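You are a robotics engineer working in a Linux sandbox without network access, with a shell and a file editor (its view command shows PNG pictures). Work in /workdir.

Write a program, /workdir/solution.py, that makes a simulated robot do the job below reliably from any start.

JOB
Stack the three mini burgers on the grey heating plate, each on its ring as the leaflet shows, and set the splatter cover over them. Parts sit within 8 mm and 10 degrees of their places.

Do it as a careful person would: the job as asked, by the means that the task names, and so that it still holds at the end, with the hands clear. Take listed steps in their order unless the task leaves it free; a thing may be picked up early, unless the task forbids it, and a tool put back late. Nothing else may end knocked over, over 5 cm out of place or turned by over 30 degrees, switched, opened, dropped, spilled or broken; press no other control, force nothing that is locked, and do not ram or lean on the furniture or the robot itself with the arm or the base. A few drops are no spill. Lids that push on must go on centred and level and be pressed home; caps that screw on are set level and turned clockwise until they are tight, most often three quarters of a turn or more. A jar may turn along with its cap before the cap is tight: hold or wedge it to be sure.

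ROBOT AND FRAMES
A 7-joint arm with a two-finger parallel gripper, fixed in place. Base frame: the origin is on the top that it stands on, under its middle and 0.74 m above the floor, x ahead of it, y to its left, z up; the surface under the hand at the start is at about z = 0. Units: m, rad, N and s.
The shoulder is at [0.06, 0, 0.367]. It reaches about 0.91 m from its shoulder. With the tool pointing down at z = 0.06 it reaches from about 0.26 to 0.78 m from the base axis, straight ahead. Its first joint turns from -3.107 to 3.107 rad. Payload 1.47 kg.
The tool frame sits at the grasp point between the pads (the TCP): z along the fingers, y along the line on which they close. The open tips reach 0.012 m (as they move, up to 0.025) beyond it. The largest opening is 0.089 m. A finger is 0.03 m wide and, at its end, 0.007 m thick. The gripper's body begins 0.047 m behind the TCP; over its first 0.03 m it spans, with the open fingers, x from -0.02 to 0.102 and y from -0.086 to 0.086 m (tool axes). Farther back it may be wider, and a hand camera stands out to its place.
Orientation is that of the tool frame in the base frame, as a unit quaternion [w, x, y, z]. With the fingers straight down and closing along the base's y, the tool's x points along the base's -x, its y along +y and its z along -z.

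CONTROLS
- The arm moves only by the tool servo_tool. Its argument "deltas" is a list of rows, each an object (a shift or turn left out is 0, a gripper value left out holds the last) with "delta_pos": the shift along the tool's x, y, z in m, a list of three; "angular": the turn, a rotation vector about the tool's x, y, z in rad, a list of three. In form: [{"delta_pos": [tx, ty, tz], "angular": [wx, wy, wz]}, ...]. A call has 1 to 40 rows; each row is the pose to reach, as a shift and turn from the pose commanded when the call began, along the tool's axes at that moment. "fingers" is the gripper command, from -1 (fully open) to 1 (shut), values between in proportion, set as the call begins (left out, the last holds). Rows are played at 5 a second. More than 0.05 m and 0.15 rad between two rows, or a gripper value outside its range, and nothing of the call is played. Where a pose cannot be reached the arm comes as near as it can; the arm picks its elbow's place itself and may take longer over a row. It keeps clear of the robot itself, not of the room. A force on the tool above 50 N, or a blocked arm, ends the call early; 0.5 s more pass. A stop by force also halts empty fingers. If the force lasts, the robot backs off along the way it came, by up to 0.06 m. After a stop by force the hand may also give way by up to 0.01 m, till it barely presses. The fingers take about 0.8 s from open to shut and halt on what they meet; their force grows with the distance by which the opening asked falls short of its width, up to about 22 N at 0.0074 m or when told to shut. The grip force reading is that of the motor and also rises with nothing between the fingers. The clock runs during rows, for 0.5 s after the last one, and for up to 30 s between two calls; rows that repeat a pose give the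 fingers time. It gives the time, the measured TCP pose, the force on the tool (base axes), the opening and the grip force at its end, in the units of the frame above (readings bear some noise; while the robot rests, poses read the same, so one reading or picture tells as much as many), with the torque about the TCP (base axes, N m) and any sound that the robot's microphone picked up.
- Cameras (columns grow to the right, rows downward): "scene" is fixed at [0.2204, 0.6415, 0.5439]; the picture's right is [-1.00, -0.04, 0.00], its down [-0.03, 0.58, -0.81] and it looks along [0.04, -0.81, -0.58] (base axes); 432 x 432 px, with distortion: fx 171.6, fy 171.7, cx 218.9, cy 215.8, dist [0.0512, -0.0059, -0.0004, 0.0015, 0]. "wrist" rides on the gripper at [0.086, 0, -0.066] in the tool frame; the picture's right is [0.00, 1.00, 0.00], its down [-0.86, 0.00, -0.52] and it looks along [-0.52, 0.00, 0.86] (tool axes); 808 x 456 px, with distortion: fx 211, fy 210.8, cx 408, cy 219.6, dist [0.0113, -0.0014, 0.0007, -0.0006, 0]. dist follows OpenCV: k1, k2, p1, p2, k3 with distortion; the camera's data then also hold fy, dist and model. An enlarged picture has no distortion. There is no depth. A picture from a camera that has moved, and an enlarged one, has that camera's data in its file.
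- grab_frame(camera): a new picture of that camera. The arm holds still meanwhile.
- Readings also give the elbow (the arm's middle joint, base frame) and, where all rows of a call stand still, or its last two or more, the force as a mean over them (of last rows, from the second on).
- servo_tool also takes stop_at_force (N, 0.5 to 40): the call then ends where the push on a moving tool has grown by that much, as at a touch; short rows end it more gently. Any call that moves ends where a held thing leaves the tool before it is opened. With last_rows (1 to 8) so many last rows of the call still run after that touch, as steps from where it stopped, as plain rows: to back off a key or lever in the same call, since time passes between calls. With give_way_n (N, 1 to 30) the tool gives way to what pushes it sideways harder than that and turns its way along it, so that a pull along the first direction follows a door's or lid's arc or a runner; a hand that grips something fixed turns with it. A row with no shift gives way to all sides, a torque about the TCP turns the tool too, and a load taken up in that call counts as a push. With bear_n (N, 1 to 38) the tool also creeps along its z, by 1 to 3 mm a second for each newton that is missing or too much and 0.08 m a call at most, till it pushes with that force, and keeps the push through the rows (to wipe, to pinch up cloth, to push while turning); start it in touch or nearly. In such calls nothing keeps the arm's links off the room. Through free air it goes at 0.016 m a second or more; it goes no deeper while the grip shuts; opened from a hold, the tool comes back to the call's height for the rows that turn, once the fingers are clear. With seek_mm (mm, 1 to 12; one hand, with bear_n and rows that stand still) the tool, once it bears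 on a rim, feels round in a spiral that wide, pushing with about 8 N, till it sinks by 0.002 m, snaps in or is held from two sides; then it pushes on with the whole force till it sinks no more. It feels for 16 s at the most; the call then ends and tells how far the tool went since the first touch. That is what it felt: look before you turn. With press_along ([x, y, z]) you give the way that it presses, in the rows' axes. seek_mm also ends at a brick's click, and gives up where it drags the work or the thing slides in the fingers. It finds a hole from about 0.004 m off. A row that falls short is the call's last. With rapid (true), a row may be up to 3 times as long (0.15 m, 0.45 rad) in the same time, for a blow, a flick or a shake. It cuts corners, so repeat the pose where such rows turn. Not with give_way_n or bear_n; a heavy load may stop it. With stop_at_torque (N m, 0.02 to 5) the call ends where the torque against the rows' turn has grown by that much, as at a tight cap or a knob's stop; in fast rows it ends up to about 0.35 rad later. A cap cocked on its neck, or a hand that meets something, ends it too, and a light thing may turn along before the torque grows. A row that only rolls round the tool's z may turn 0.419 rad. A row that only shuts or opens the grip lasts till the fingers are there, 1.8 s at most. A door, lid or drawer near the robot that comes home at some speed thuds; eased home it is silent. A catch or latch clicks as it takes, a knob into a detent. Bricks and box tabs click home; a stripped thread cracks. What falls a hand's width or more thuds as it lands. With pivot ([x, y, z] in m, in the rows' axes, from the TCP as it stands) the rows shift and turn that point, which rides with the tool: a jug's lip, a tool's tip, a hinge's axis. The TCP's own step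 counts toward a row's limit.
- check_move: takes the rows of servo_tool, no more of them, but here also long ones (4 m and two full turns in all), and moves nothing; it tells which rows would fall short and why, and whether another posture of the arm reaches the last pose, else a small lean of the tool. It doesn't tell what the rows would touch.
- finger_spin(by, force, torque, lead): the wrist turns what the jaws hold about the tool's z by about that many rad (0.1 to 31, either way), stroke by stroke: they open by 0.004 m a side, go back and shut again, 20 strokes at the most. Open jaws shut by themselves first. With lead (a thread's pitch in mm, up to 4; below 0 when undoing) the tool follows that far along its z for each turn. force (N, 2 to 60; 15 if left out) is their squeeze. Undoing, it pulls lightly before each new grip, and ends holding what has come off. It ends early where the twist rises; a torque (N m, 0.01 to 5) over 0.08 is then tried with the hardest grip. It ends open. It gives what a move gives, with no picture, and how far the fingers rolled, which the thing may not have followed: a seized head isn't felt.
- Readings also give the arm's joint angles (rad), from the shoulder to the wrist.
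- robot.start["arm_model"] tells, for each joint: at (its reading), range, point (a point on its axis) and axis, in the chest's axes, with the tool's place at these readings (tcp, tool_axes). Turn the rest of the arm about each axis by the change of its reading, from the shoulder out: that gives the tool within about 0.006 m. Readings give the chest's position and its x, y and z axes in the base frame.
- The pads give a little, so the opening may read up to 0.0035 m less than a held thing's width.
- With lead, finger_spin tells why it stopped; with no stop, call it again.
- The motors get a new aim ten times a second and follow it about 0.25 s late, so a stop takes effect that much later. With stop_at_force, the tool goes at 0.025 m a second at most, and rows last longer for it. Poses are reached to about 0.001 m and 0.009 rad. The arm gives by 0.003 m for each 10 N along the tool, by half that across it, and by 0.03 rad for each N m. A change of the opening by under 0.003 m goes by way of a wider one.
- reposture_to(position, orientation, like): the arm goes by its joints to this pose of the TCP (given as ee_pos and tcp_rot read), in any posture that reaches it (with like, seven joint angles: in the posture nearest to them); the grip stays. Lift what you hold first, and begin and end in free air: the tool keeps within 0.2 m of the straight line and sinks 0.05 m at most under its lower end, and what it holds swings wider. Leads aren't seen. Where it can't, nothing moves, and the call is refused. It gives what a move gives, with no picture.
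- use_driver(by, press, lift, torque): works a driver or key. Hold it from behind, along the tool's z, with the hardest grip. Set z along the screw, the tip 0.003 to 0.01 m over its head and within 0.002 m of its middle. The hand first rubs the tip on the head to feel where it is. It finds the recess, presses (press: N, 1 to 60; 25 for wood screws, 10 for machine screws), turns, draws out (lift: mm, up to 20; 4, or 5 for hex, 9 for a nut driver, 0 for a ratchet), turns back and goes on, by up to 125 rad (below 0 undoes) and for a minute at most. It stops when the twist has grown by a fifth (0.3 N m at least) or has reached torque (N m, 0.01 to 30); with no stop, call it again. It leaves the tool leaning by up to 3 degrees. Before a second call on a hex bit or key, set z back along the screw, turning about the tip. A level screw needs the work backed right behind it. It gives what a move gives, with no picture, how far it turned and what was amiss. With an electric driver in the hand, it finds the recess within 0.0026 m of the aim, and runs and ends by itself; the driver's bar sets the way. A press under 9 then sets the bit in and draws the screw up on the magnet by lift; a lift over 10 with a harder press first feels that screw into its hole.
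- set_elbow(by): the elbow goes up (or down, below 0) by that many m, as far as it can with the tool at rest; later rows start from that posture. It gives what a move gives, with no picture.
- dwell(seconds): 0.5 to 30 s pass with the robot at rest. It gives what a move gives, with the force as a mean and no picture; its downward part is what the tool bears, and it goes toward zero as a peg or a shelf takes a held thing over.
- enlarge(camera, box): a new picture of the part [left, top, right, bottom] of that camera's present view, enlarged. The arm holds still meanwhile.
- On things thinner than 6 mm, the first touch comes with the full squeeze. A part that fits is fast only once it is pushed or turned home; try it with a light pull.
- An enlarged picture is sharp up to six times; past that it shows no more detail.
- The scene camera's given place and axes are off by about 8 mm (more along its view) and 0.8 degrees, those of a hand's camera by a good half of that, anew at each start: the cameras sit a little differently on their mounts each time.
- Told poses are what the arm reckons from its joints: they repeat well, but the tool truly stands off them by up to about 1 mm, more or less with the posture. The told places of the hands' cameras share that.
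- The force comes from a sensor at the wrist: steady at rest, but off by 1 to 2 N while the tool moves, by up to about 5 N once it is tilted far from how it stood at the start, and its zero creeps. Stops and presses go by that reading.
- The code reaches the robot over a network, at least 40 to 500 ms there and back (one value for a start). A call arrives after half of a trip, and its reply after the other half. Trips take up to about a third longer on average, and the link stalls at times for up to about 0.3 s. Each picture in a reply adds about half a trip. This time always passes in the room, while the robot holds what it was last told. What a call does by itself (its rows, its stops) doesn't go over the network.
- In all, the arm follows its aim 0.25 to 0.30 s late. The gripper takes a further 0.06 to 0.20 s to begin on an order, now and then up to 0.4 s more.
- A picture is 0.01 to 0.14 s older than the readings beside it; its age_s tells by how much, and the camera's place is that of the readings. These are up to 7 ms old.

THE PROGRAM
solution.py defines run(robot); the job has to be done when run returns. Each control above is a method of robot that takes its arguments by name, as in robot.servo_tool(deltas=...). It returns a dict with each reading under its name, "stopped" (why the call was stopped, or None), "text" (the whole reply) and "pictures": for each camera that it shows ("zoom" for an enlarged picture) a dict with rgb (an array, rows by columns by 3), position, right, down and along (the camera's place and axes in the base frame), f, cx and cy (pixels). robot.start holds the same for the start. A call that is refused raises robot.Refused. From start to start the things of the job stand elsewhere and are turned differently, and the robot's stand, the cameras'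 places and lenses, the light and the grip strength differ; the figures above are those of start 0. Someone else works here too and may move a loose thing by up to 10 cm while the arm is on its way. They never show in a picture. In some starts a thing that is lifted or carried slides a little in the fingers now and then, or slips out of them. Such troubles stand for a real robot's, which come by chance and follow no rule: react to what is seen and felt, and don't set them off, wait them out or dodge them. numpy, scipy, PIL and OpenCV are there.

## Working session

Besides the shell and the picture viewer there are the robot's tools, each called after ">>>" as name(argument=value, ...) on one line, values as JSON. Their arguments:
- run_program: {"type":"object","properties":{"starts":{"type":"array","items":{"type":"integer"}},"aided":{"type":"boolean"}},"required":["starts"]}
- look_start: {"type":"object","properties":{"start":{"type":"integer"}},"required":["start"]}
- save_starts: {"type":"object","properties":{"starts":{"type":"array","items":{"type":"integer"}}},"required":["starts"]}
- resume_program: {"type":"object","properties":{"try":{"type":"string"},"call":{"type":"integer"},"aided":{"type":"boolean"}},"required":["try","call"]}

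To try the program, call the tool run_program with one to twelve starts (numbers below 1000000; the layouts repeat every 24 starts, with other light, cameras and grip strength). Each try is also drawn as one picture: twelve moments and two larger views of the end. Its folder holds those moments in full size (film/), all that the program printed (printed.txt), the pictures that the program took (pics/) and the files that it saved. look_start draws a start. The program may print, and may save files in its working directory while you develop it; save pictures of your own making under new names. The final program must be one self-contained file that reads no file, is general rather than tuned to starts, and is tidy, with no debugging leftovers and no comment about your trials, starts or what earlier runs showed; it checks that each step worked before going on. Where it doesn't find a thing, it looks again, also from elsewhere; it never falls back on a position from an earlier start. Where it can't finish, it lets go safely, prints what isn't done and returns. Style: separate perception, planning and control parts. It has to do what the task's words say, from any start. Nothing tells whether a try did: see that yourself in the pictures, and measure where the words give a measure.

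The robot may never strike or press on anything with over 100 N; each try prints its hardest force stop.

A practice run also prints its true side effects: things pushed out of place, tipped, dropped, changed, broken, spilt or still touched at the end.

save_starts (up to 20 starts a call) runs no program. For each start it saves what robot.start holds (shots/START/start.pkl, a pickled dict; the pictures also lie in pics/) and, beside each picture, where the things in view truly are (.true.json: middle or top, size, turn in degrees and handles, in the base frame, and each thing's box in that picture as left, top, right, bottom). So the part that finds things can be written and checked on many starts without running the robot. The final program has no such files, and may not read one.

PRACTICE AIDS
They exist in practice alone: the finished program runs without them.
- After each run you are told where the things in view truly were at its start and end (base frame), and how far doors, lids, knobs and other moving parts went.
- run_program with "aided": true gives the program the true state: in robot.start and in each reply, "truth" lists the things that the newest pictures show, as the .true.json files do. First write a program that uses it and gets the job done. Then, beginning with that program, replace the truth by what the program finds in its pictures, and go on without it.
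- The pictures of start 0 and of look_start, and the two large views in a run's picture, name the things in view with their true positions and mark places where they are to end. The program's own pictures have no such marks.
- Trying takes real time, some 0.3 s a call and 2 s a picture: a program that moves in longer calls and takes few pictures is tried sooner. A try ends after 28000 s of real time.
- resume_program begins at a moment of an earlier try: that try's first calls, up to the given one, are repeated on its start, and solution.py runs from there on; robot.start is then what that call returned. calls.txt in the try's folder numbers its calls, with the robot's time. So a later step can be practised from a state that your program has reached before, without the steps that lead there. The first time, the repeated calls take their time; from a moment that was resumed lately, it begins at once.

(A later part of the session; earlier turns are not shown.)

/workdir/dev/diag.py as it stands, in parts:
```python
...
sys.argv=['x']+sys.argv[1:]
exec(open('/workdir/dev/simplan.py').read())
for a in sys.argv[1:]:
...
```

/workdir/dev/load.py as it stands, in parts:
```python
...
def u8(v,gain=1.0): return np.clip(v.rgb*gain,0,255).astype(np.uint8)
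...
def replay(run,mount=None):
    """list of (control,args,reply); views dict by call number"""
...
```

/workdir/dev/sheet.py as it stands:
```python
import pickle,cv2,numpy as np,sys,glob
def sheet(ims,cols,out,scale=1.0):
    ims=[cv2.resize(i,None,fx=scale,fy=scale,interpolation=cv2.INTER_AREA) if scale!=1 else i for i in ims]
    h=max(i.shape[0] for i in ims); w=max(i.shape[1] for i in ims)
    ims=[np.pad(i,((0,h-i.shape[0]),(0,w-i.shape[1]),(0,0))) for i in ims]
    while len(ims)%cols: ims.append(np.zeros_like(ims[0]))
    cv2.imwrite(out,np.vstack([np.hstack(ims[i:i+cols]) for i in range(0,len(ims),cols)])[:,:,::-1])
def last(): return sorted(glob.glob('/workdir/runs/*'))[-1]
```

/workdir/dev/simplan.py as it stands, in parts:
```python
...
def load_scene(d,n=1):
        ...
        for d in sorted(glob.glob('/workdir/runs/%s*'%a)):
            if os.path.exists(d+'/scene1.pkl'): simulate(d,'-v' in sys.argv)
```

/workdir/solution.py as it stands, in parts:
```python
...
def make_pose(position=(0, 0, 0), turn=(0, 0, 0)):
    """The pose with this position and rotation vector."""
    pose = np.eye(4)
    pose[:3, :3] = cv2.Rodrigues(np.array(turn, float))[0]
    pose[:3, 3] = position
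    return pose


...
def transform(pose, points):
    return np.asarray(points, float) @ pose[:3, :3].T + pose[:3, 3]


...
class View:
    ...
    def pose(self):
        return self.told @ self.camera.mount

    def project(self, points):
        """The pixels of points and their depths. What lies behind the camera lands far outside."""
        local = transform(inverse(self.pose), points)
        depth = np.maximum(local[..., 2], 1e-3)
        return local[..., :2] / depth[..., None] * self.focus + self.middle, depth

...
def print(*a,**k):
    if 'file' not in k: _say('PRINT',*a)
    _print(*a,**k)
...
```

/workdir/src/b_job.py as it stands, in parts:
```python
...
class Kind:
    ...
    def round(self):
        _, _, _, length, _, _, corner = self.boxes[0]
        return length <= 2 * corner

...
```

>>> run_program(starts=[147,148,149,150,152,153,154,157,159,163,165,167], aided=true)

```text
start 147: the program ran to its end; ended at 581 s after 382 calls; force stops 0; side effects: none; picture: runs/025_start147/film.png
truly, at the start (base frame, m): heating plate middle [0.275, 0.061, 0.007], turned -94.0 degrees; mini bun base middle [0.234, 0.286, 0.018], turned -90.0 degrees; mini patty middle [0.442, -0.446, 0.006], turned 70.0 degrees; cheddar square middle [0.414, -0.358, 0.02], turned -90.0 degrees; tomato slice middle [0.531, -0.373, 0.005], turned 64.0 degrees; mini bun top middle [0.467, 0.299, 0.012], turned -132.0 degrees; mini bun base middle [0.557, 0.425, 0.008], turned -82.0 degrees; mini patty middle [0.061, -0.27, 0.006], turned -156.0 degrees; cheddar square middle [0.414, -0.27, 0.02], turned -90.0 degrees; mini patty middle [0.191, -0.182, 0.014], turned 128.0 degrees; mini bun top middle [0.266, 0.061, 0.018], turned -79.0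 degrees; mini bun base middle [0.241, 0.572, 0.008], turned 127.0 degrees; chicken fillet middle [0.55, -0.166, 0.008], turned -124.0 degrees; onion ring middle [0.316, -0.299, 0.016], turned 39.0 degrees; cheddar square middle [0.414, -0.182, 0.02], turned -90.0 degrees; mini bun top middle [0.362, 0.585, 0.012], turned 21.0 degrees
truly, at the end (base frame, m): heating plate middle [0.275, 0.061, 0.007], turned -94.0 degrees; mini bun base middle [0.28, 0.147, 0.014], turned -123.0 degrees; mini patty middle [0.275, 0.061, 0.044], turned 141.0 degrees; tomato slice middle [0.281, 0.148, 0.042], turned 135.0 degrees; mini bun top middle [0.274, 0.061, 0.062], turned -105.0 degrees; mini bun base middle [0.274, 0.061, 0.014], turned -115.0 degrees; mini patty middle [0.281, 0.147, 0.028], turned -25.0 degrees; cheddar square middle [0.281, 0.146, 0.036], turned -4.0 degrees; mini patty middle [0.274, 0.062, 0.028], turned 155.0 degrees; mini bun top middle [0.281, 0.147, 0.059], turned -80.0 degrees; cheddar square middle [0.275, 0.061, 0.036], turned -3.0 degrees; mini bun top middle [0.27, -0.024, 0.065], turned -104.0 degrees; splatter cover middle [0.275, 0.061, 0.057], turned -94.0 degrees; leaflet middle [0.645, 0.109, 0.133], turned -90.0 degrees; bun board middle [0.308, 0.37, 0.005], turned -90.0 degrees
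Done: the three burgers are stacked and covered.

start 148: the program ran to its end; ended at 718 s after 366 calls; force stops 0; side effects: none; picture: runs/025_start148/film.png
truly, at the start (base frame, m): heating plate middle [0.289, -0.061, 0.007], turned -89.0 degrees; mini bun base middle [0.52, 0.214, 0.008], turned 59.0 degrees; mini patty middle [0.127, -0.238, 0.006], turned -171.0 degrees; cheddar square middle [0.414, -0.458, 0.02], turned -90.0 degrees; tomato slice middle [0.247, -0.501, 0.015], turned -96.0 degrees; mini bun top middle [0.428, 0.128, 0.012], turned -1.0 degrees; mini bun base middle [0.211, 0.452, 0.008], turned 77.0 degrees; mini patty middle [0.268, -0.042, 0.012], turned -62.0 degrees; cheddar square middle [0.414, -0.37, 0.02], turned -90.0 degrees; mini patty middle [0.353, -0.575, 0.006], turned 116.0 degrees; mini bun top middle [0.137, 0.298, 0.022], turned 133.0 degrees; mini bun base middle [0.351, 0.141, 0.008], turned -176.0 degrees; chicken fillet middle [0.491, -0.341, 0.008], turned -25.0 degrees; onion ring middle [0.208, -0.418, 0.016], turned -38.0 degrees; cheddar square middle [0.414, -0.282, 0.02], turned -90.0 degrees; mini bun top middle [0.295, 0.41, 0.02], turned 121.0 degrees
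truly, at the end (base frame, m): heating plate middle [0.289, -0.061, 0.007], turned -89.0 degrees; mini bun base middle [0.29, -0.061, 0.014], turned 31.0 degrees; mini patty middle [0.29, -0.061, 0.028], turned -94.0 degrees; cheddar square middle [0.293, -0.148, 0.051], turned 1.0 degrees; tomato slice middle [0.288, 0.024, 0.042], turned -20.0 degrees; mini bun top middle [0.287, 0.024, 0.059], turned -29.0 degrees; mini bun base middle [0.292, -0.148, 0.014], turned -26.0 degrees; mini patty middle [0.287, 0.024, 0.028], turned -60.0 degrees; cheddar square middle [0.288, 0.024, 0.036], turned 1.0 degrees; mini patty middle [0.289, -0.062, 0.044], turned 162.0 degrees; mini bun top middle [0.289, -0.062, 0.062], turned 29.0 degrees; mini bun base middle [0.287, 0.025, 0.014], turned -174.0 degrees; chicken fillet middle [0.292, -0.146, 0.029], turned 6.0 degrees; onion ring middle [0.291, -0.148, 0.043], turned 23.0 degrees; cheddar square middle [0.291, -0.062, 0.036], turned 1.0 degrees; mini bun top middle [0.292, -0.148, 0.065], turned -14.0 degrees
Done: the three burgers are stacked and covered.

start 149: the program ran to its end; ended at 662 s after 386 calls; force stops 0; side effects: none; picture: runs/025_start149/film.png
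truly, at the start (base frame, m): heating plate middle [0.276, -0.246, 0.007], turned -95.0 degrees; mini bun base middle [0.234, 0.028, 0.018], turned -13.0 degrees; mini patty middle [0.125, -0.608, 0.006], turned -173.0 degrees; cheddar square middle [0.414, -0.658, 0.02], turned -90.0 degrees; tomato slice middle [0.089, -0.514, 0.005], turned -165.0 degrees; mini bun top middle [0.3, -0.186, 0.018], turned 73.0 degrees; mini bun base middle [0.424, 0.219, 0.018], turned 163.0 degrees; mini patty middle [0.332, -0.572, 0.016], turned -123.0 degrees; cheddar square middle [0.414, -0.57, 0.02], turned -90.0 degrees; mini patty middle [0.318, -0.677, 0.016], turned -167.0 degrees; mini bun top middle [0.401, 0.076, 0.022], turned -99.0 degrees; mini bun base middle [0.473, -0.014, 0.008], turned 38.0 degrees; chicken fillet middle [0.244, -0.332, 0.016], turned -5.0 degrees; onion ring middle [0.519, -0.532, 0.006], turned -139.0 degrees; cheddar square middle [0.414, -0.482, 0.02], turned -90.0 degrees; mini bun top middle [0.346, 0.254, 0.018], turned 23.0 degrees
truly, at the end (base frame, m): heating plate middle [0.276, -0.246, 0.007], turned -95.0 degrees; mini bun base middle [0.284, -0.162, 0.014], turned -63.0 degrees; mini patty middle [0.282, -0.16, 0.028], turned -116.0 degrees; cheddar square middle [0.269, -0.331, 0.051], turned -95.0 degrees; tomato slice middle [0.285, -0.161, 0.042], turned -97.0 degrees; mini bun top middle [0.276, -0.245, 0.062], turned 67.0 degrees; mini bun base middle [0.271, -0.333, 0.014], turned 84.0 degrees; mini patty middle [0.276, -0.246, 0.028], turned -112.0 degrees; cheddar square middle [0.283, -0.16, 0.036], turned -3.0 degrees; mini patty middle [0.276, -0.247, 0.044], turned -101.0 degrees; mini bun top middle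 [0.283, -0.16, 0.059], turned -164.0 degrees; mini bun base middle [0.275, -0.247, 0.014], turned -58.0 degrees; chicken fillet middle [0.27, -0.333, 0.029], turned -75.0 degrees; cheddar square middle [0.276, -0.247, 0.036], turned -93.0 degrees; mini bun top middle [0.268, -0.332, 0.065], turned -96.0 degrees; splatter cover middle [0.276, -0.246, 0.057], turned -95.0 degrees
Trouble: the patty is not in the hand.
Done: the three burgers are stacked and covered.

start 150: the program ran to its end; ended at 683 s after 392 calls; force stops 0; side effects: none; picture: runs/025_start150/film.png
truly, at the start (base frame, m): heating plate middle [0.254, -0.143, 0.007], turned -93.0 degrees; mini bun base middle [0.276, -0.228, 0.016], turned 15.0 degrees; mini patty middle [0.32, -0.693, 0.006], turned 75.0 degrees; cheddar square middle [0.414, -0.558, 0.02], turned -90.0 degrees; tomato slice middle [0.231, -0.586, 0.015], turned 87.0 degrees; mini bun top middle [0.222, 0.078, 0.021], turned 25.0 degrees; mini bun base middle [0.421, 0.128, 0.008], turned 138.0 degrees; mini patty middle [0.501, -0.441, 0.006], turned 166.0 degrees; cheddar square middle [0.414, -0.47, 0.02], turned -90.0 degrees; mini patty middle [0.199, -0.344, 0.016], turned 65.0 degrees; mini bun top middle [0.271, -0.049, 0.018], turned -93.0 degrees; mini bun base middle [0.236, 0.232, 0.018], turned 150.0 degrees; chicken fillet middle [0.563, -0.347, 0.008], turned -168.0 degrees; onion ring middle [0.193, -0.461, 0.015], turned 31.0 degrees; cheddar square middle [0.414, -0.382, 0.02], turned -90.0 degrees; mini bun top middle [0.327, 0.282, 0.022], turned 170.0 degrees
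truly, at the end (base frame, m): heating plate middle [0.254, -0.143, 0.007], turned -93.0 degrees; mini bun base middle [0.249, -0.229, 0.014], turned -34.0 degrees; mini patty middle [0.254, -0.145, 0.044], turned 41.0 degrees; cheddar square middle [0.249, -0.231, 0.051], turned -94.0 degrees; tomato slice middle [0.26, -0.059, 0.042], turned 70.0 degrees; mini bun top middle [0.259, -0.059, 0.059], turned -49.0 degrees; mini bun base middle [0.261, -0.06, 0.014], turned 106.0 degrees; mini patty middle [0.26, -0.058, 0.028], turned 177.0 degrees; cheddar square middle [0.261, -0.06, 0.036], turned -3.0 degrees; mini patty middle [0.254, -0.144, 0.028], turned 137.0 degrees; mini bun top middle [0.251, -0.229, 0.065], turned -112.0 degrees; mini bun base middle [0.256, -0.145, 0.014], turned 43.0 degrees; chicken fillet middle [0.249, -0.23, 0.029], turned -156.0 degrees; onion ring middle [0.25, -0.23, 0.043], turned -3.0 degrees; cheddar square middle [0.253, -0.145, 0.036], turned -2.0 degrees; mini bun top middle [0.254, -0.144, 0.062], turned 78.0 degrees
Trouble: the tomato slice is not in the hand.
Done: the three burgers are stacked and covered.

start 152: the program ran to its end; ended at 559 s after 374 calls; force stops 0; side effects: none; picture: runs/025_start152/film.png
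truly, at the start (base frame, m): heating plate middle [0.311, -0.204, 0.007], turned -89.0 degrees; mini bun base middle [0.264, 0.004, 0.018], turned 175.0 degrees; mini patty middle [0.216, -0.67, 0.012], turned 71.0 degrees; cheddar square middle [0.414, -0.608, 0.02], turned -90.0 degrees; tomato slice middle [0.528, -0.509, 0.005], turned 67.0 degrees; mini bun top middle [0.317, -0.219, 0.018], turned 144.0 degrees; mini bun base middle [0.55, 0.218, 0.008], turned -104.0 degrees; mini patty middle [0.178, -0.514, 0.012], turned 117.0 degrees; cheddar square middle [0.414, -0.52, 0.02], turned -90.0 degrees; mini patty middle [0.173, -0.277, 0.006], turned -34.0 degrees; mini bun top middle [0.432, 0.126, 0.012], turned -47.0 degrees; mini bun base middle [0.222, 0.137, 0.018], turned -174.0 degrees; chicken fillet middle [0.487, -0.708, 0.008], turned -168.0 degrees; onion ring middle [0.321, -0.556, 0.016], turned 47.0 degrees; cheddar square middle [0.414, -0.432, 0.02], turned -90.0 degrees; mini bun top middle [0.261, 0.257, 0.022], turned -69.0 degrees
truly, at the end (base frame, m): heating plate middle [0.311, -0.204, 0.007], turned -89.0 degrees; mini bun base middle [0.31, -0.118, 0.014], turned 146.0 degrees; mini patty middle [0.311, -0.202, 0.044], turned 117.0 degrees; cheddar square middle [0.313, -0.289, 0.051], turned -89.0 degrees; tomato slice middle [0.31, -0.118, 0.042], turned 82.0 degrees; mini bun top middle [0.313, -0.289, 0.065], turned 129.0 degrees; mini bun base middle [0.313, -0.29, 0.014], turned -164.0 degrees; mini patty middle [0.311, -0.118, 0.028], turned 104.0 degrees; cheddar square middle [0.31, -0.118, 0.036], turned -2.0 degrees; mini patty middle [0.311, -0.203, 0.028], turned -17.0 degrees; mini bun top middle [0.309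, -0.118, 0.059], turned -76.0 degrees; mini bun base middle [0.312, -0.204, 0.014], turned 98.0 degrees; chicken fillet middle [0.313, -0.289, 0.029], turned -153.0 degrees; cheddar square middle [0.311, -0.204, 0.036], turned 0.0 degrees; mini bun top middle [0.311, -0.204, 0.062], turned -156.0 degrees; splatter cover middle [0.311, -0.205, 0.057], turned 91.0 degrees
Trouble: the bun base is not in the hand.
Done: the three burgers are stacked and covered.

start 153: the program ran to its end; ended at 542 s after 370 calls; force stops 0; side effects: none; picture: runs/025_start153/film.png
truly, at the start (base frame, m): heating plate middle [0.291, -0.2, 0.007], turned -86.0 degrees; mini bun base middle [0.262, 0.097, 0.018], turned 89.0 degrees; mini patty middle [0.248, -0.521, 0.016], turned 134.0 degrees; cheddar square middle [0.414, -0.608, 0.02], turned -90.0 degrees; tomato slice middle [0.184, -0.644, 0.011], turned -177.0 degrees; mini bun top middle [0.297, -0.107, 0.018], turned 45.0 degrees; mini bun base middle [0.466, 0.016, 0.008], turned 1.0 degrees; mini patty middle [0.115, -0.166, 0.006], turned -32.0 degrees; cheddar square middle [0.414, -0.52, 0.02], turned -90.0 degrees; mini patty middle [0.09, -0.47, 0.006], turned 154.0 degrees; mini bun top middle [0.453, 0.128, 0.012], turned -105.0 degrees; mini bun base middle [0.205, 0.281, 0.018], turned -147.0 degrees; chicken fillet middle [0.278, -0.661, 0.016], turned -131.0 degrees; onion ring middle [0.537, -0.605, 0.006], turned -20.0 degrees; cheddar square middle [0.414, -0.432, 0.02], turned -90.0 degrees; mini bun top middle [0.297, 0.196, 0.022], turned -62.0 degrees
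truly, at the end (base frame, m): heating plate middle [0.291, -0.2, 0.007], turned -86.0 degrees; mini bun base middle [0.285, -0.115, 0.014], turned -13.0 degrees; mini patty middle [0.292, -0.199, 0.028], turned 168.0 degrees; cheddar square middle [0.296, -0.286, 0.051], turned -86.0 degrees; tomato slice middle [0.287, -0.114, 0.042], turned -108.0 degrees; mini bun top middle [0.285, -0.114, 0.059], turned 48.0 degrees; mini bun base middle [0.291, -0.201, 0.014], turned -71.0 degrees; mini patty middle [0.285, -0.114, 0.028], turned 62.0 degrees; cheddar square middle [0.286, -0.115, 0.036], turned 3.0 degrees; mini patty middle [0.291, -0.199, 0.044], turned 127.0 degrees; mini bun top middle [0.291, -0.2, 0.062], turned -161.0 degrees; mini bun base middle [0.297, -0.286, 0.014], turned 111.0 degrees; chicken fillet middle [0.295, -0.284, 0.029], turned -95.0 degrees; cheddar square middle [0.29, -0.201, 0.036], turned 3.0 degrees; mini bun top middle [0.296, -0.285, 0.065], turned -147.0 degrees; splatter cover middle [0.291, -0.201, 0.057], turned -87.0 degrees
Done: the three burgers are stacked and covered.

start 154: the program ran to its end; ended at 507 s after 368 calls; force stops 0; side effects: none; picture: runs/025_start154/film.png
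truly, at the start (base frame, m): heating plate middle [0.292, -0.255, 0.007], turned -90.0 degrees; mini bun base middle [0.503, -0.022, 0.008], turned 179.0 degrees; mini patty middle [0.253, -0.748, 0.014], turned -171.0 degrees; cheddar square middle [0.432, -0.68, 0.02], turned -86.0 degrees; tomato slice middle [0.529, -0.461, 0.005], turned 175.0 degrees; mini bun top middle [0.24, 0.002, 0.022], turned 22.0 degrees; mini bun base middle [0.343, -0.002, 0.018], turned 171.0 degrees; mini patty middle [0.186, -0.49, 0.012], turned 168.0 degrees; cheddar square middle [0.426, -0.592, 0.02], turned -86.0 degrees; mini patty middle [0.292, -0.144, 0.013], turned 180.0 degrees; mini bun top middle [0.402, 0.122, 0.019], turned -157.0 degrees; mini bun base middle [0.277, 0.28, 0.008], turned 99.0 degrees; chicken fillet middle [0.138, -0.293, 0.008], turned 117.0 degrees; onion ring middle [0.079, -0.614, 0.006], turned 72.0 degrees; cheddar square middle [0.42, -0.504, 0.02], turned -86.0 degrees; mini bun top middle [0.38, 0.211, 0.022], turned 17.0 degrees
truly, at the end (base frame, m): heating plate middle [0.292, -0.255, 0.007], turned -90.0 degrees; mini bun base middle [0.293, -0.256, 0.014], turned 120.0 degrees; mini patty middle [0.292, -0.256, 0.044], turned -172.0 degrees; cheddar square middle [0.293, -0.34, 0.051], turned -90.0 degrees; tomato slice middle [0.294, -0.171, 0.042], turned -78.0 degrees; mini bun top middle [0.292, -0.169, 0.059], turned -10.0 degrees; mini bun base middle [0.293, -0.169, 0.014], turned 140.0 degrees; mini patty middle [0.292, -0.169, 0.028], turned 169.0 degrees; cheddar square middle [0.292, -0.169, 0.036], turned -1.0 degrees; mini patty middle [0.291, -0.256, 0.028], turned -164.0 degrees; mini bun top middle [0.292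, -0.255, 0.062], turned 155.0 degrees; mini bun base middle [0.292, -0.341, 0.014], turned 10.0 degrees; cheddar square middle [0.293, -0.256, 0.036], turned -90.0 degrees; mini bun top middle [0.292, -0.342, 0.065], turned -60.0 degrees; splatter cover middle [0.291, -0.255, 0.057], turned -90.0 degrees; leaflet middle [0.673, -0.263, 0.133], turned -90.0 degrees
Done: the three burgers are stacked and covered.

start 157: the program ran to its end; ended at 534 s after 337 calls; force stops 0; side effects: none; picture: runs/025_start157/film.png
truly, at the start (base frame, m): heating plate middle [0.273, -0.05, 0.007], turned -90.0 degrees; mini bun base middle [0.386, 0.031, 0.008], turned 92.0 degrees; mini patty middle [0.119, -0.434, 0.006], turned 106.0 degrees; cheddar square middle [0.414, -0.458, 0.02], turned -90.0 degrees; tomato slice middle [0.327, -0.293, 0.015], turned -64.0 degrees; mini bun top middle [0.251, 0.215, 0.022], turned 48.0 degrees; mini bun base middle [0.156, 0.386, 0.018], turned 20.0 degrees; mini patty middle [0.129, -0.275, 0.006], turned 81.0 degrees; cheddar square middle [0.414, -0.37, 0.02], turned -90.0 degrees; mini patty middle [0.564, -0.266, 0.006], turned -4.0 degrees; mini bun top middle [0.5, 0.24, 0.012], turned -15.0 degrees; mini bun base middle [0.159, 0.195, 0.018], turned -77.0 degrees; chicken fillet middle [0.153, -0.18, 0.008], turned 29.0 degrees; onion ring middle [0.408, -0.167, 0.006], turned -81.0 degrees; cheddar square middle [0.414, -0.282, 0.02], turned -90.0 degrees; mini bun top middle [0.292, 0.421, 0.018], turned -121.0 degrees
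truly, at the end (base frame, m): heating plate middle [0.273, -0.05, 0.007], turned -90.0 degrees; mini bun base middle [0.273, 0.037, 0.014], turned 78.0 degrees; mini patty middle [0.272, -0.05, 0.044], turned 167.0 degrees; cheddar square middle [0.273, -0.136, 0.051], turned 0.0 degrees; mini bun top middle [0.273, 0.036, 0.059], turned -46.0 degrees; mini bun base middle [0.274, -0.136, 0.014], turned -86.0 degrees; mini patty middle [0.273, -0.049, 0.028], turned 141.0 degrees; cheddar square middle [0.274, 0.036, 0.036], turned 2.0 degrees; mini patty middle [0.274, 0.036, 0.028], turned 10.0 degrees; mini bun top middle [0.273, -0.05, 0.062], turned -105.0 degrees; mini bun base middle [0.274, -0.05, 0.014], turned -136.0 degrees; chicken fillet middle [0.274, -0.136, 0.029], turned 74.0 degrees; onion ring middle [0.274, -0.136, 0.043], turned -111.0 degrees; cheddar square middle [0.274, -0.05, 0.036], turned 0.0 degrees; mini bun top middle [0.273, -0.136, 0.065], turned 120.0 degrees; splatter cover middle [0.273, -0.049, 0.057], turned -90.0 degrees
Done: the three burgers are stacked and covered.

start 159: the program ran to its end; ended at 508 s after 350 calls; force stops 0; side effects: none; picture: runs/025_start159/film.png
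truly, at the start (base frame, m): heating plate middle [0.282, 0.141, 0.007], turned -96.0 degrees; mini bun base middle [0.175, 0.562, 0.018], turned 151.0 degrees; mini patty middle [0.575, -0.187, 0.006], turned -135.0 degrees; cheddar square middle [0.414, -0.258, 0.02], turned -90.0 degrees; tomato slice middle [0.269, -0.157, 0.015], turned -19.0 degrees; mini bun top middle [0.469, 0.588, 0.012], turned 173.0 degrees; mini bun base middle [0.097, 0.416, 0.018], turned -41.0 degrees; mini patty middle [0.431, -0.4, 0.006], turned -112.0 degrees; cheddar square middle [0.414, -0.17, 0.02], turned -90.0 degrees; mini patty middle [0.233, -0.37, 0.006], turned 86.0 degrees; mini bun top middle [0.388, 0.552, 0.012], turned -173.0 degrees; mini bun base middle [0.192, 0.401, 0.018], turned 18.0 degrees; chicken fillet middle [0.328, -0.082, 0.018], turned -90.0 degrees; onion ring middle [0.084, -0.216, 0.006], turned 4.0 degrees; cheddar square middle [0.414, -0.082, 0.02], turned -90.0 degrees; mini bun top middle [0.452, 0.467, 0.012], turned 175.0 degrees
truly, at the end (base frame, m): heating plate middle [0.282, 0.141, 0.007], turned -96.0 degrees; mini bun base middle [0.275, 0.056, 0.014], turned 86.0 degrees; mini patty middle [0.282, 0.141, 0.028], turned -66.0 degrees; cheddar square middle [0.275, 0.055, 0.051], turned -3.0 degrees; mini bun top middle [0.274, 0.056, 0.065], turned 32.0 degrees; mini bun base middle [0.282, 0.142, 0.014], turned -91.0 degrees; mini patty middle [0.282, 0.141, 0.044], turned -27.0 degrees; cheddar square middle [0.292, 0.228, 0.036], turned -5.0 degrees; mini patty middle [0.29, 0.226, 0.028], turned -175.0 degrees; mini bun top middle [0.282, 0.141, 0.062], turned 137.0 degrees; mini bun base middle [0.291, 0.227, 0.014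], turned -2.0 degrees; chicken fillet middle [0.274, 0.056, 0.029], turned -51.0 degrees; onion ring middle [0.275, 0.055, 0.043], turned 117.0 degrees; cheddar square middle [0.283, 0.141, 0.036], turned -6.0 degrees; mini bun top middle [0.291, 0.228, 0.059], turned 141.0 degrees; splatter cover middle [0.282, 0.14, 0.057], turned -96.0 degrees
Done: the three burgers are stacked and covered.

start 163: the program ran to its end; ended at 529 s after 351 calls; force stops 0; side effects: none; picture: runs/025_start163/film.png
truly, at the start (base frame, m): heating plate middle [0.293, -0.142, 0.007], turned -91.0 degrees; mini bun base middle [0.289, -0.093, 0.014], turned 3.0 degrees; mini patty middle [0.592, -0.55, 0.006], turned 66.0 degrees; cheddar square middle [0.414, -0.558, 0.02], turned -90.0 degrees; tomato slice middle [0.311, -0.241, 0.011], turned 97.0 degrees; mini bun top middle [0.282, 0.166, 0.022], turned -144.0 degrees; mini bun base middle [0.357, 0.218, 0.018], turned -88.0 degrees; mini patty middle [0.044, -0.375, 0.006], turned 159.0 degrees; cheddar square middle [0.414, -0.47, 0.02], turned -90.0 degrees; mini patty middle [0.276, -0.693, 0.006], turned -52.0 degrees; mini bun top middle [0.435, 0.068, 0.012], turned -49.0 degrees; mini bun base middle [0.269, 0.067, 0.018], turned 120.0 degrees; chicken fillet middle [0.242, -0.348, 0.018], turned 59.0 degrees; onion ring middle [0.29, -0.444, 0.016], turned 46.0 degrees; cheddar square middle [0.414, -0.382, 0.02], turned -90.0 degrees; mini bun top middle [0.285, 0.318, 0.022], turned -59.0 degrees
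truly, at the end (base frame, m): heating plate middle [0.293, -0.142, 0.007], turned -91.0 degrees; mini bun base middle [0.294, -0.056, 0.014], turned 32.0 degrees; mini patty middle [0.293, -0.057, 0.028], turned 125.0 degrees; cheddar square middle [0.29, -0.227, 0.051], turned 1.0 degrees; tomato slice middle [0.294, -0.056, 0.042], turned 83.0 degrees; mini bun top middle [0.293, -0.142, 0.062], turned 140.0 degrees; mini bun base middle [0.292, -0.228, 0.014], turned -165.0 degrees; mini patty middle [0.292, -0.142, 0.028], turned -111.0 degrees; cheddar square middle [0.295, -0.056, 0.036], turned -1.0 degrees; mini patty middle [0.292, -0.142, 0.044], turned 67.0 degrees; mini bun top middle [0.294, -0.057, 0.059], turned -64.0 degrees; mini bun base middle [0.293, -0.142, 0.014], turned 74.0 degrees; chicken fillet middle [0.29, -0.227, 0.029], turned 73.0 degrees; onion ring middle [0.291, -0.227, 0.043], turned 60.0 degrees; cheddar square middle [0.293, -0.142, 0.036], turned 0.0 degrees; mini bun top middle [0.291, -0.228, 0.065], turned -180.0 degrees
Done: the three burgers are stacked and covered.

start 165: the program ran to its end; ended at 498 s after 365 calls; force stops 0; side effects: none; picture: runs/025_start165/film.png
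truly, at the start (base frame, m): heating plate middle [0.273, -0.15, 0.007], turned -90.0 degrees; mini bun base middle [0.309, 0.366, 0.008], turned 173.0 degrees; mini patty middle [0.083, -0.401, 0.006], turned 50.0 degrees; cheddar square middle [0.414, -0.558, 0.02], turned -90.0 degrees; tomato slice middle [0.1, -0.209, 0.005], turned -35.0 degrees; mini bun top middle [0.251, -0.054, 0.02], turned -144.0 degrees; mini bun base middle [0.202, 0.225, 0.018], turned -55.0 degrees; mini patty middle [0.268, -0.437, 0.016], turned 5.0 degrees; cheddar square middle [0.414, -0.47, 0.02], turned -90.0 degrees; mini patty middle [0.511, -0.472, 0.006], turned 125.0 degrees; mini bun top middle [0.321, 0.122, 0.022], turned 6.0 degrees; mini bun base middle [0.481, 0.099, 0.008], turned -84.0 degrees; chicken fillet middle [0.262, -0.199, 0.014], turned 145.0 degrees; onion ring middle [0.276, -0.358, 0.016], turned 24.0 degrees; cheddar square middle [0.414, -0.382, 0.02], turned -90.0 degrees; mini bun top middle [0.467, 0.194, 0.012], turned 117.0 degrees
truly, at the end (base frame, m): heating plate middle [0.273, -0.15, 0.007], turned -90.0 degrees; mini bun base middle [0.273, -0.236, 0.014], turned 68.0 degrees; mini patty middle [0.273, -0.064, 0.028], turned 110.0 degrees; cheddar square middle [0.274, -0.236, 0.051], turned 1.0 degrees; mini bun top middle [0.273, -0.236, 0.065], turned -176.0 degrees; mini patty middle [0.276, -0.152, 0.028], turned 19.0 degrees; mini patty middle [0.272, -0.149, 0.044], turned 140.0 degrees; mini bun top middle [0.273, -0.065, 0.059], turned -69.0 degrees; mini bun base middle [0.272, -0.064, 0.014], turned -131.0 degrees; chicken fillet middle [0.273, -0.235, 0.029], turned 116.0 degrees; cheddar square middle [0.274,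 -0.15, 0.036], turned 2.0 degrees; mini bun top middle [0.273, -0.15, 0.062], turned 26.0 degrees; splatter cover middle [0.275, -0.151, 0.057], turned -90.0 degrees; leaflet middle [0.645, -0.158, 0.133], turned -88.0 degrees; fillings board middle [0.328, -0.47, 0.009], turned -90.0 degrees
Done: the three burgers are stacked and covered.

start 167: the program ran to its end; ended at 647 s after 368 calls; force stops 0; side effects: none; picture: runs/025_start167/film.png
truly, at the start (base frame, m): heating plate middle [0.238, 0.155, 0.007], turned -98.0 degrees; mini bun base middle [0.262, 0.187, 0.014], turned -160.0 degrees; mini patty middle [0.115, -0.32, 0.006], turned 99.0 degrees; cheddar square middle [0.414, -0.258, 0.02], turned -90.0 degrees; tomato slice middle [0.33, -0.228, 0.015], turned 149.0 degrees; mini bun top middle [0.295, 0.635, 0.018], turned 129.0 degrees; mini bun base middle [0.42, 0.46, 0.008], turned -65.0 degrees; mini patty middle [0.297, -0.362, 0.006], turned 129.0 degrees; cheddar square middle [0.414, -0.17, 0.02], turned -90.0 degrees; mini patty middle [0.208, -0.099, 0.016], turned -122.0 degrees; mini bun top middle [0.48, 0.365, 0.012], turned 147.0 degrees; mini bun base middle [0.16, 0.425, 0.018], turned 32.0 degrees; chicken fillet middle [0.314, -0.059, 0.018], turned 44.0 degrees; onion ring middle [0.493, -0.225, 0.006], turned -1.0 degrees; cheddar square middle [0.414, -0.082, 0.02], turned -90.0 degrees; mini bun top middle [0.15, 0.583, 0.022], turned -76.0 degrees
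truly, at the end (base frame, m): heating plate middle [0.238, 0.155, 0.007], turned -98.0 degrees; mini bun base middle [0.238, 0.154, 0.014], turned -123.0 degrees; mini patty middle [0.249, 0.238, 0.028], turned -149.0 degrees; cheddar square middle [0.227, 0.072, 0.051], turned 82.0 degrees; tomato slice middle [0.251, 0.241, 0.042], turned -85.0 degrees; mini bun top middle [0.227, 0.069, 0.065], turned 107.0 degrees; mini bun base middle [0.227, 0.069, 0.014], turned -88.0 degrees; mini patty middle [0.238, 0.154, 0.044], turned -148.0 degrees; cheddar square middle [0.251, 0.24, 0.036], turned 82.0 degrees; mini patty middle [0.239, 0.155, 0.028], turned -25.0 degrees; mini bun top middle [0.25, 0.239, 0.059], turned 140.0 degrees; mini bun base middle [0.251, 0.24, 0.014], turned 40.0 degrees; chicken fillet middle [0.226, 0.07, 0.029], turned 80.0 degrees; onion ring middle [0.226, 0.07, 0.043], turned 36.0 degrees; cheddar square middle [0.238, 0.154, 0.036], turned 81.0 degrees; mini bun top middle [0.238, 0.154, 0.062], turned -98.0 degrees
Done: the three burgers are stacked and covered.
```

```bash
cd /workdir && cp solution.py dev/sol_025.py && cat > /tmp/leaf.py <<'E'
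exec(open('/workdir/dev/simplan.py').read())
done={}
for d in sorted(glob.glob('/workdir/runs/02[2-5]_start*'))[::-1]+sorted(glob.glob('/workdir/runs/019_start*')):
    lay=int(d.split('start')[1])%24
    if lay in done or not os.path.exists(d+'/scene1.pkl'): continue
    L,V=replay(d); sc=load_scene(d)
    page=sc.leaflet.pose@make_pose((0,0.0735,0.1325),(1.0643,0,0))
    xs,ys=np.meshgrid(np.linspace(-.21,.21,330),np.linspace(.15,-.15,236))
    P=transform(page,np.stack([xs,ys,0*xs],-1).reshape(-1,3))
    best=None
    for i in V.ids[:9]:
        v=V[i]; uv,dep=v.project(P[::97]); ins=((uv>0)&(uv<(808,456))).all(1)&(dep>0)
        sc_=ins.mean()**6*cv2.contourArea(cv2.convexHull(uv[ins].astype(np.float32))) if ins.sum()>5 else 0
        if best is None or sc_>best[0]: best=(sc_,v)
    v=best[1]; uv=v.project(P)[0].reshape(236,330,2).astype(np.float32)
    im=cv2.remap(u8(v,1.0),uv[...,0],uv[...,1],cv2.INTER_CUBIC); cv2.putText(im,str(lay),(2,230),0,.6,(255,0,0),2); done[lay]=im
    del L,V
print(sorted(done))
ims=[done[k] for k in sorted(done)]
while len(ims)%6: ims.append(0*ims[0])
cv2.imwrite('/workdir/dev/a.png',np.vstack([np.hstack(ims[i:i+6]) for i in range(0,len(ims),6)])[...,::-1])
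E
python /tmp/leaf.py; grep -h "PRINT Trouble" runs/02[245]*/dev.txt | cut -c14- | sort | uniq -c | sort -rn
```

```text
[0, 1, 2, 3, 4, 5, 6, 7, 8, 9, 10, 11, 12, 13, 14, 15, 16, 17, 18, 19, 20, 21, 22, 23]
     18 Trouble: the table cannot be surveyed.
      8 Trouble: the hand does not get where it should.
      7 Trouble: there is no way to set the splatter cover down.
      5 Trouble: there is no way to grip the patty.
      5 Trouble: the bun top is not in the hand.
      5 Trouble: no part for the next step can be found or gripped.
      3 Trouble: the tomato slice is not in the hand.
      3 Trouble: the bun base is not in the hand.
      1 Trouble: the patty is not in the hand.
      1 Trouble: the onion ring is not in the hand.
      1 Trouble: the cheddar square is not in the hand.
```

View /workdir/dev/a.png

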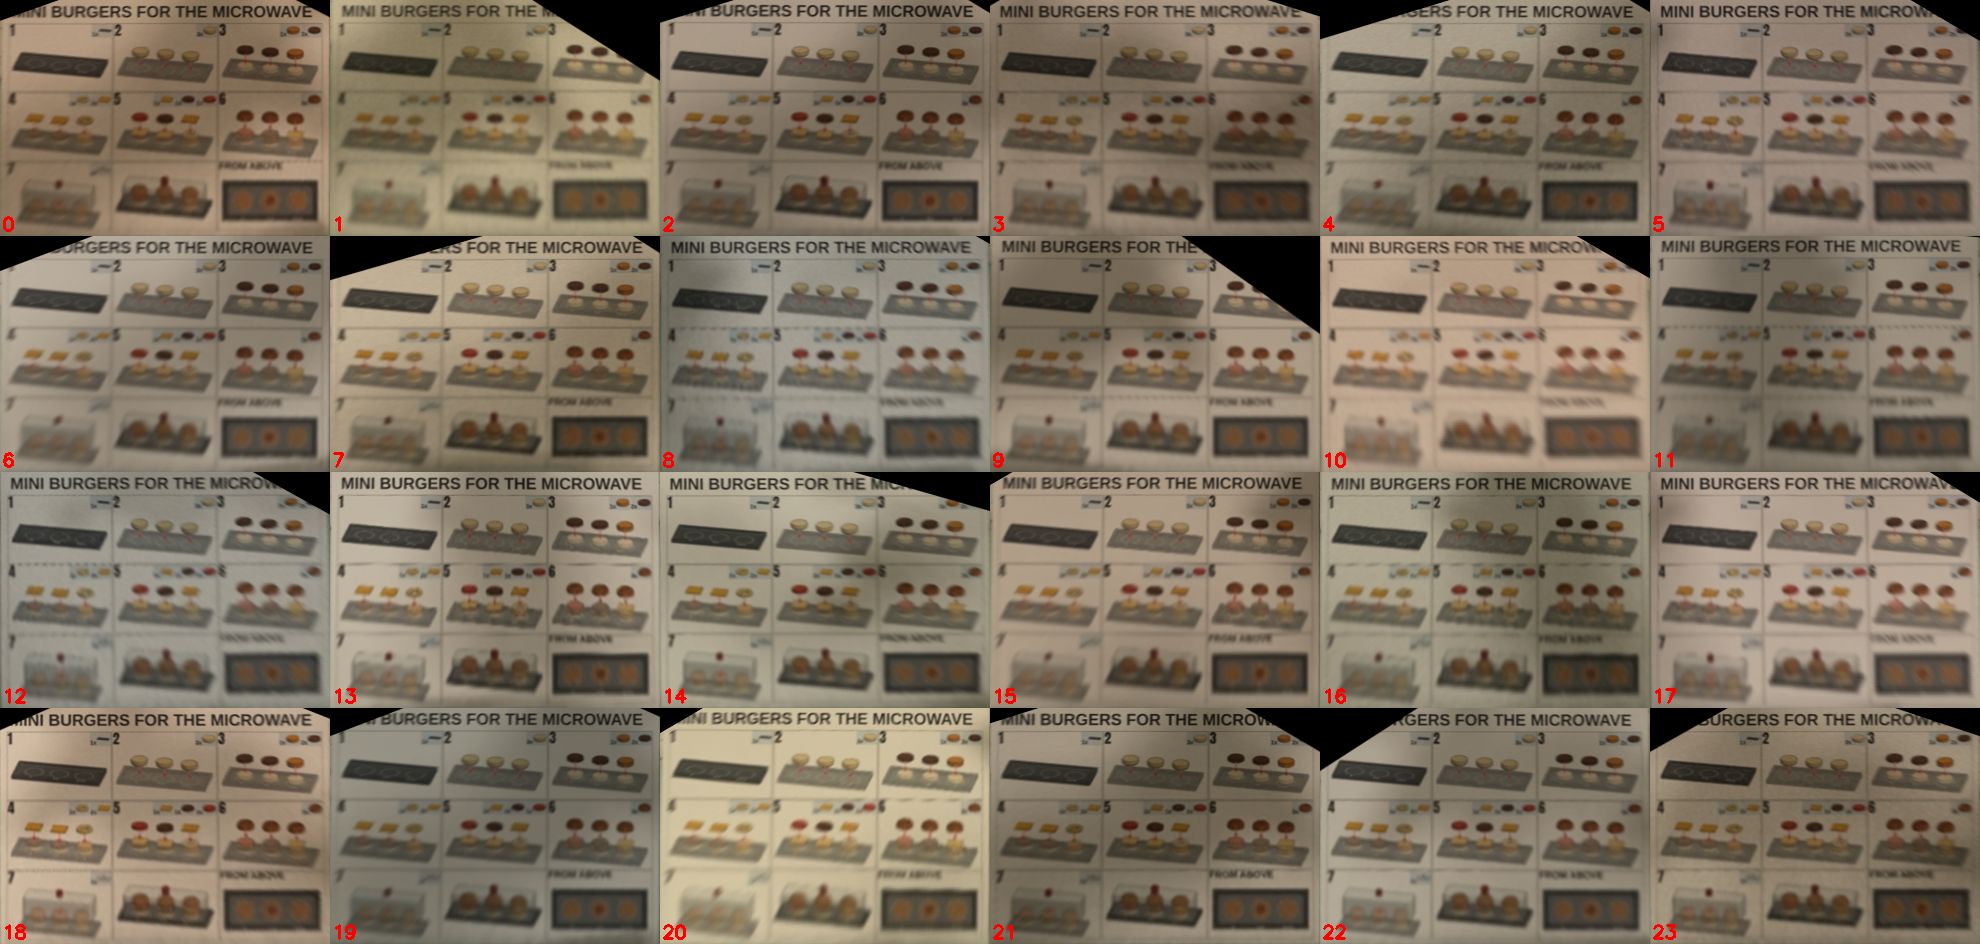

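```bash
cd /workdir && cat > dev/slips.py <<'E'
exec(open('/workdir/dev/load.py').read())
for d in sorted(sum((glob.glob('/workdir/runs/%s_start*'%a) for a in sys.argv[1:]),[])):
    txt=open(d+'/dev.txt').read().splitlines()
    ev=[(i,l) for i,l in enumerate(txt) if 'not in the hand' in l]
    if not ev: continue
    L=pickle.load(open(d+'/replay.pkl','rb'))
    for i,l in ev:
        t=float(l.split()[0]); name=l.split('the ')[1].split(' is')[0]
        j=max(k for k,(n,a,r) in enumerate(L) if isinstance(r,dict) and r.get('time_s',1e9)<=t+.01 and 'fingers' in a)
        s=max(k for k in range(j) if 'fingers' in L[k][1])
        seq=' '.join('%s%s z%.0f g%.1f%s'%(L[k][0][:2],'',L[k][2]['ee_pos'][2]*1e3,L[k][2]['grip_force'],'!' if L[k][2]['stopped'] else '') for k in range(s,j-4) if isinstance(L[k][2],dict) and 'ee_pos' in L[k][2])
        nxt=next((x for x in txt[i:] if 'find '+name in x and 'True' in x),'')
        print(os.path.basename(d),name,'|',seq,'| hand',np.round(L[j][2]['ee_pos'],2),'| next',nxt.split('True')[-1][:42])
E
python dev/slips.py 022 024 025
```

```text
022_start110 tomato slice | se z28 g2.8 dw z28 g0.9 se z68 g0.0! dw z67 g0.0 | hand [ 0.13 -0.49  0.07] | next  at [ 0.1298 -0.4864  0.0043] tilt 0 ERR [
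022_start59 bun top | se z28 g1.4 dw z28 g0.8 se z76 g1.3 re z130 g0.9 re z132 g0.0! dw z134 g0.1 | hand [0.27 0.18 0.13] | next  at [0.2894 0.2331 0.0921] tilt 0 ERR [ 0.
022_start59 bun top | se z25 g0.8 dw z25 g1.1 se z74 g0.4 dw z74 g0.6 re z130 g0.8 re z133 g0.0! dw z133 g0.1 | hand [0.27 0.24 0.13] | next  at [0.2831 0.2481 0.092 ] tilt 0 ERR [0.1
024_start121 bun base | se z25 g0.9 dw z24 g0.8 se z74 g0.1! dw z74 g0.1 | hand [0.47 0.01 0.07] | next  at [ 0.4656 -0.0125  0.0079] tilt 0 ERR [
024_start127 bun top | se z25 g0.1 dw z25 g0.9 dw z25 g1.0 se z27 g1.8! se z72 g0.0 dw z72 g0.0 | hand [0.3  0.41 0.07] | next  at [0.2952 0.4162 0.0121] tilt 0 ERR [0.2
024_start127 bun top | se z25 g2.0 dw z25 g1.3 se z74 g0.0! dw z74 g0.0 | hand [0.19 0.46 0.07] | next  at [0.19   0.4628 0.0121] tilt 0 ERR [ 0.
024_start134 bun base | se z24 g1.0 dw z23 g2.5 se z74 g0.2! dw z74 g0.1 | hand [0.38 0.41 0.07] | next  at [0.3845 0.4116 0.0078] tilt 0 ERR [ 0.
024_start134 tomato slice | se z24 g0.1 dw z24 g0.0 dw z24 g0.1 | hand [ 0.13 -0.48  0.02] | next  at [ 0.1334 -0.4225  0.0044] tilt 0 ERR [
024_start136 cheddar square | se z40 g5.0 dw z40 g5.0 se z90 g5.3 re z118 g4.5 re z136 g0.1 dw z136 g0.0 | hand [ 0.46 -0.2   0.14] | next  at [ 0.4862 -0.2052  0.0064] tilt 11 ERR 
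024_start142 bun top | se z36 g1.0 dw z36 g1.1 se z85 g1.1 se z80 g0.1! dw z81 g0.0 | hand [0.24 0.29 0.08] | next  at [0.2663 0.2596 0.022 ] tilt 6 ERR [ 1.
024_start142 onion ring | se z37 g6.5 dw z37 g6.9 se z86 g0.0! dw z86 g0.1 | hand [ 0.34 -0.09  0.09] | next  at [ 0.3367 -0.0908  0.0161] tilt 0 ERR [
025_start149 patty | se z36 g6.3 dw z36 g6.6 se z86 g0.0! dw z86 g0.1 | hand [ 0.31 -0.67  0.09] | next  at [ 0.3167 -0.6781  0.016 ] tilt 0 ERR [
025_start150 tomato slice | se z38 g1.7 dw z38 g0.7 se z61 g0.0! dw z60 g0.0 | hand [ 0.23 -0.59  0.06] | next  at [ 0.2315 -0.5848  0.0143] tilt 0 ERR [
025_start152 bun base | se z24 g1.4 dw z24 g1.4 se z73 g0.0 dw z73 g0.0 | hand [0.55 0.22 0.07] | next  at [0.5509 0.2185 0.0078] tilt 0 ERR [ 0.
```

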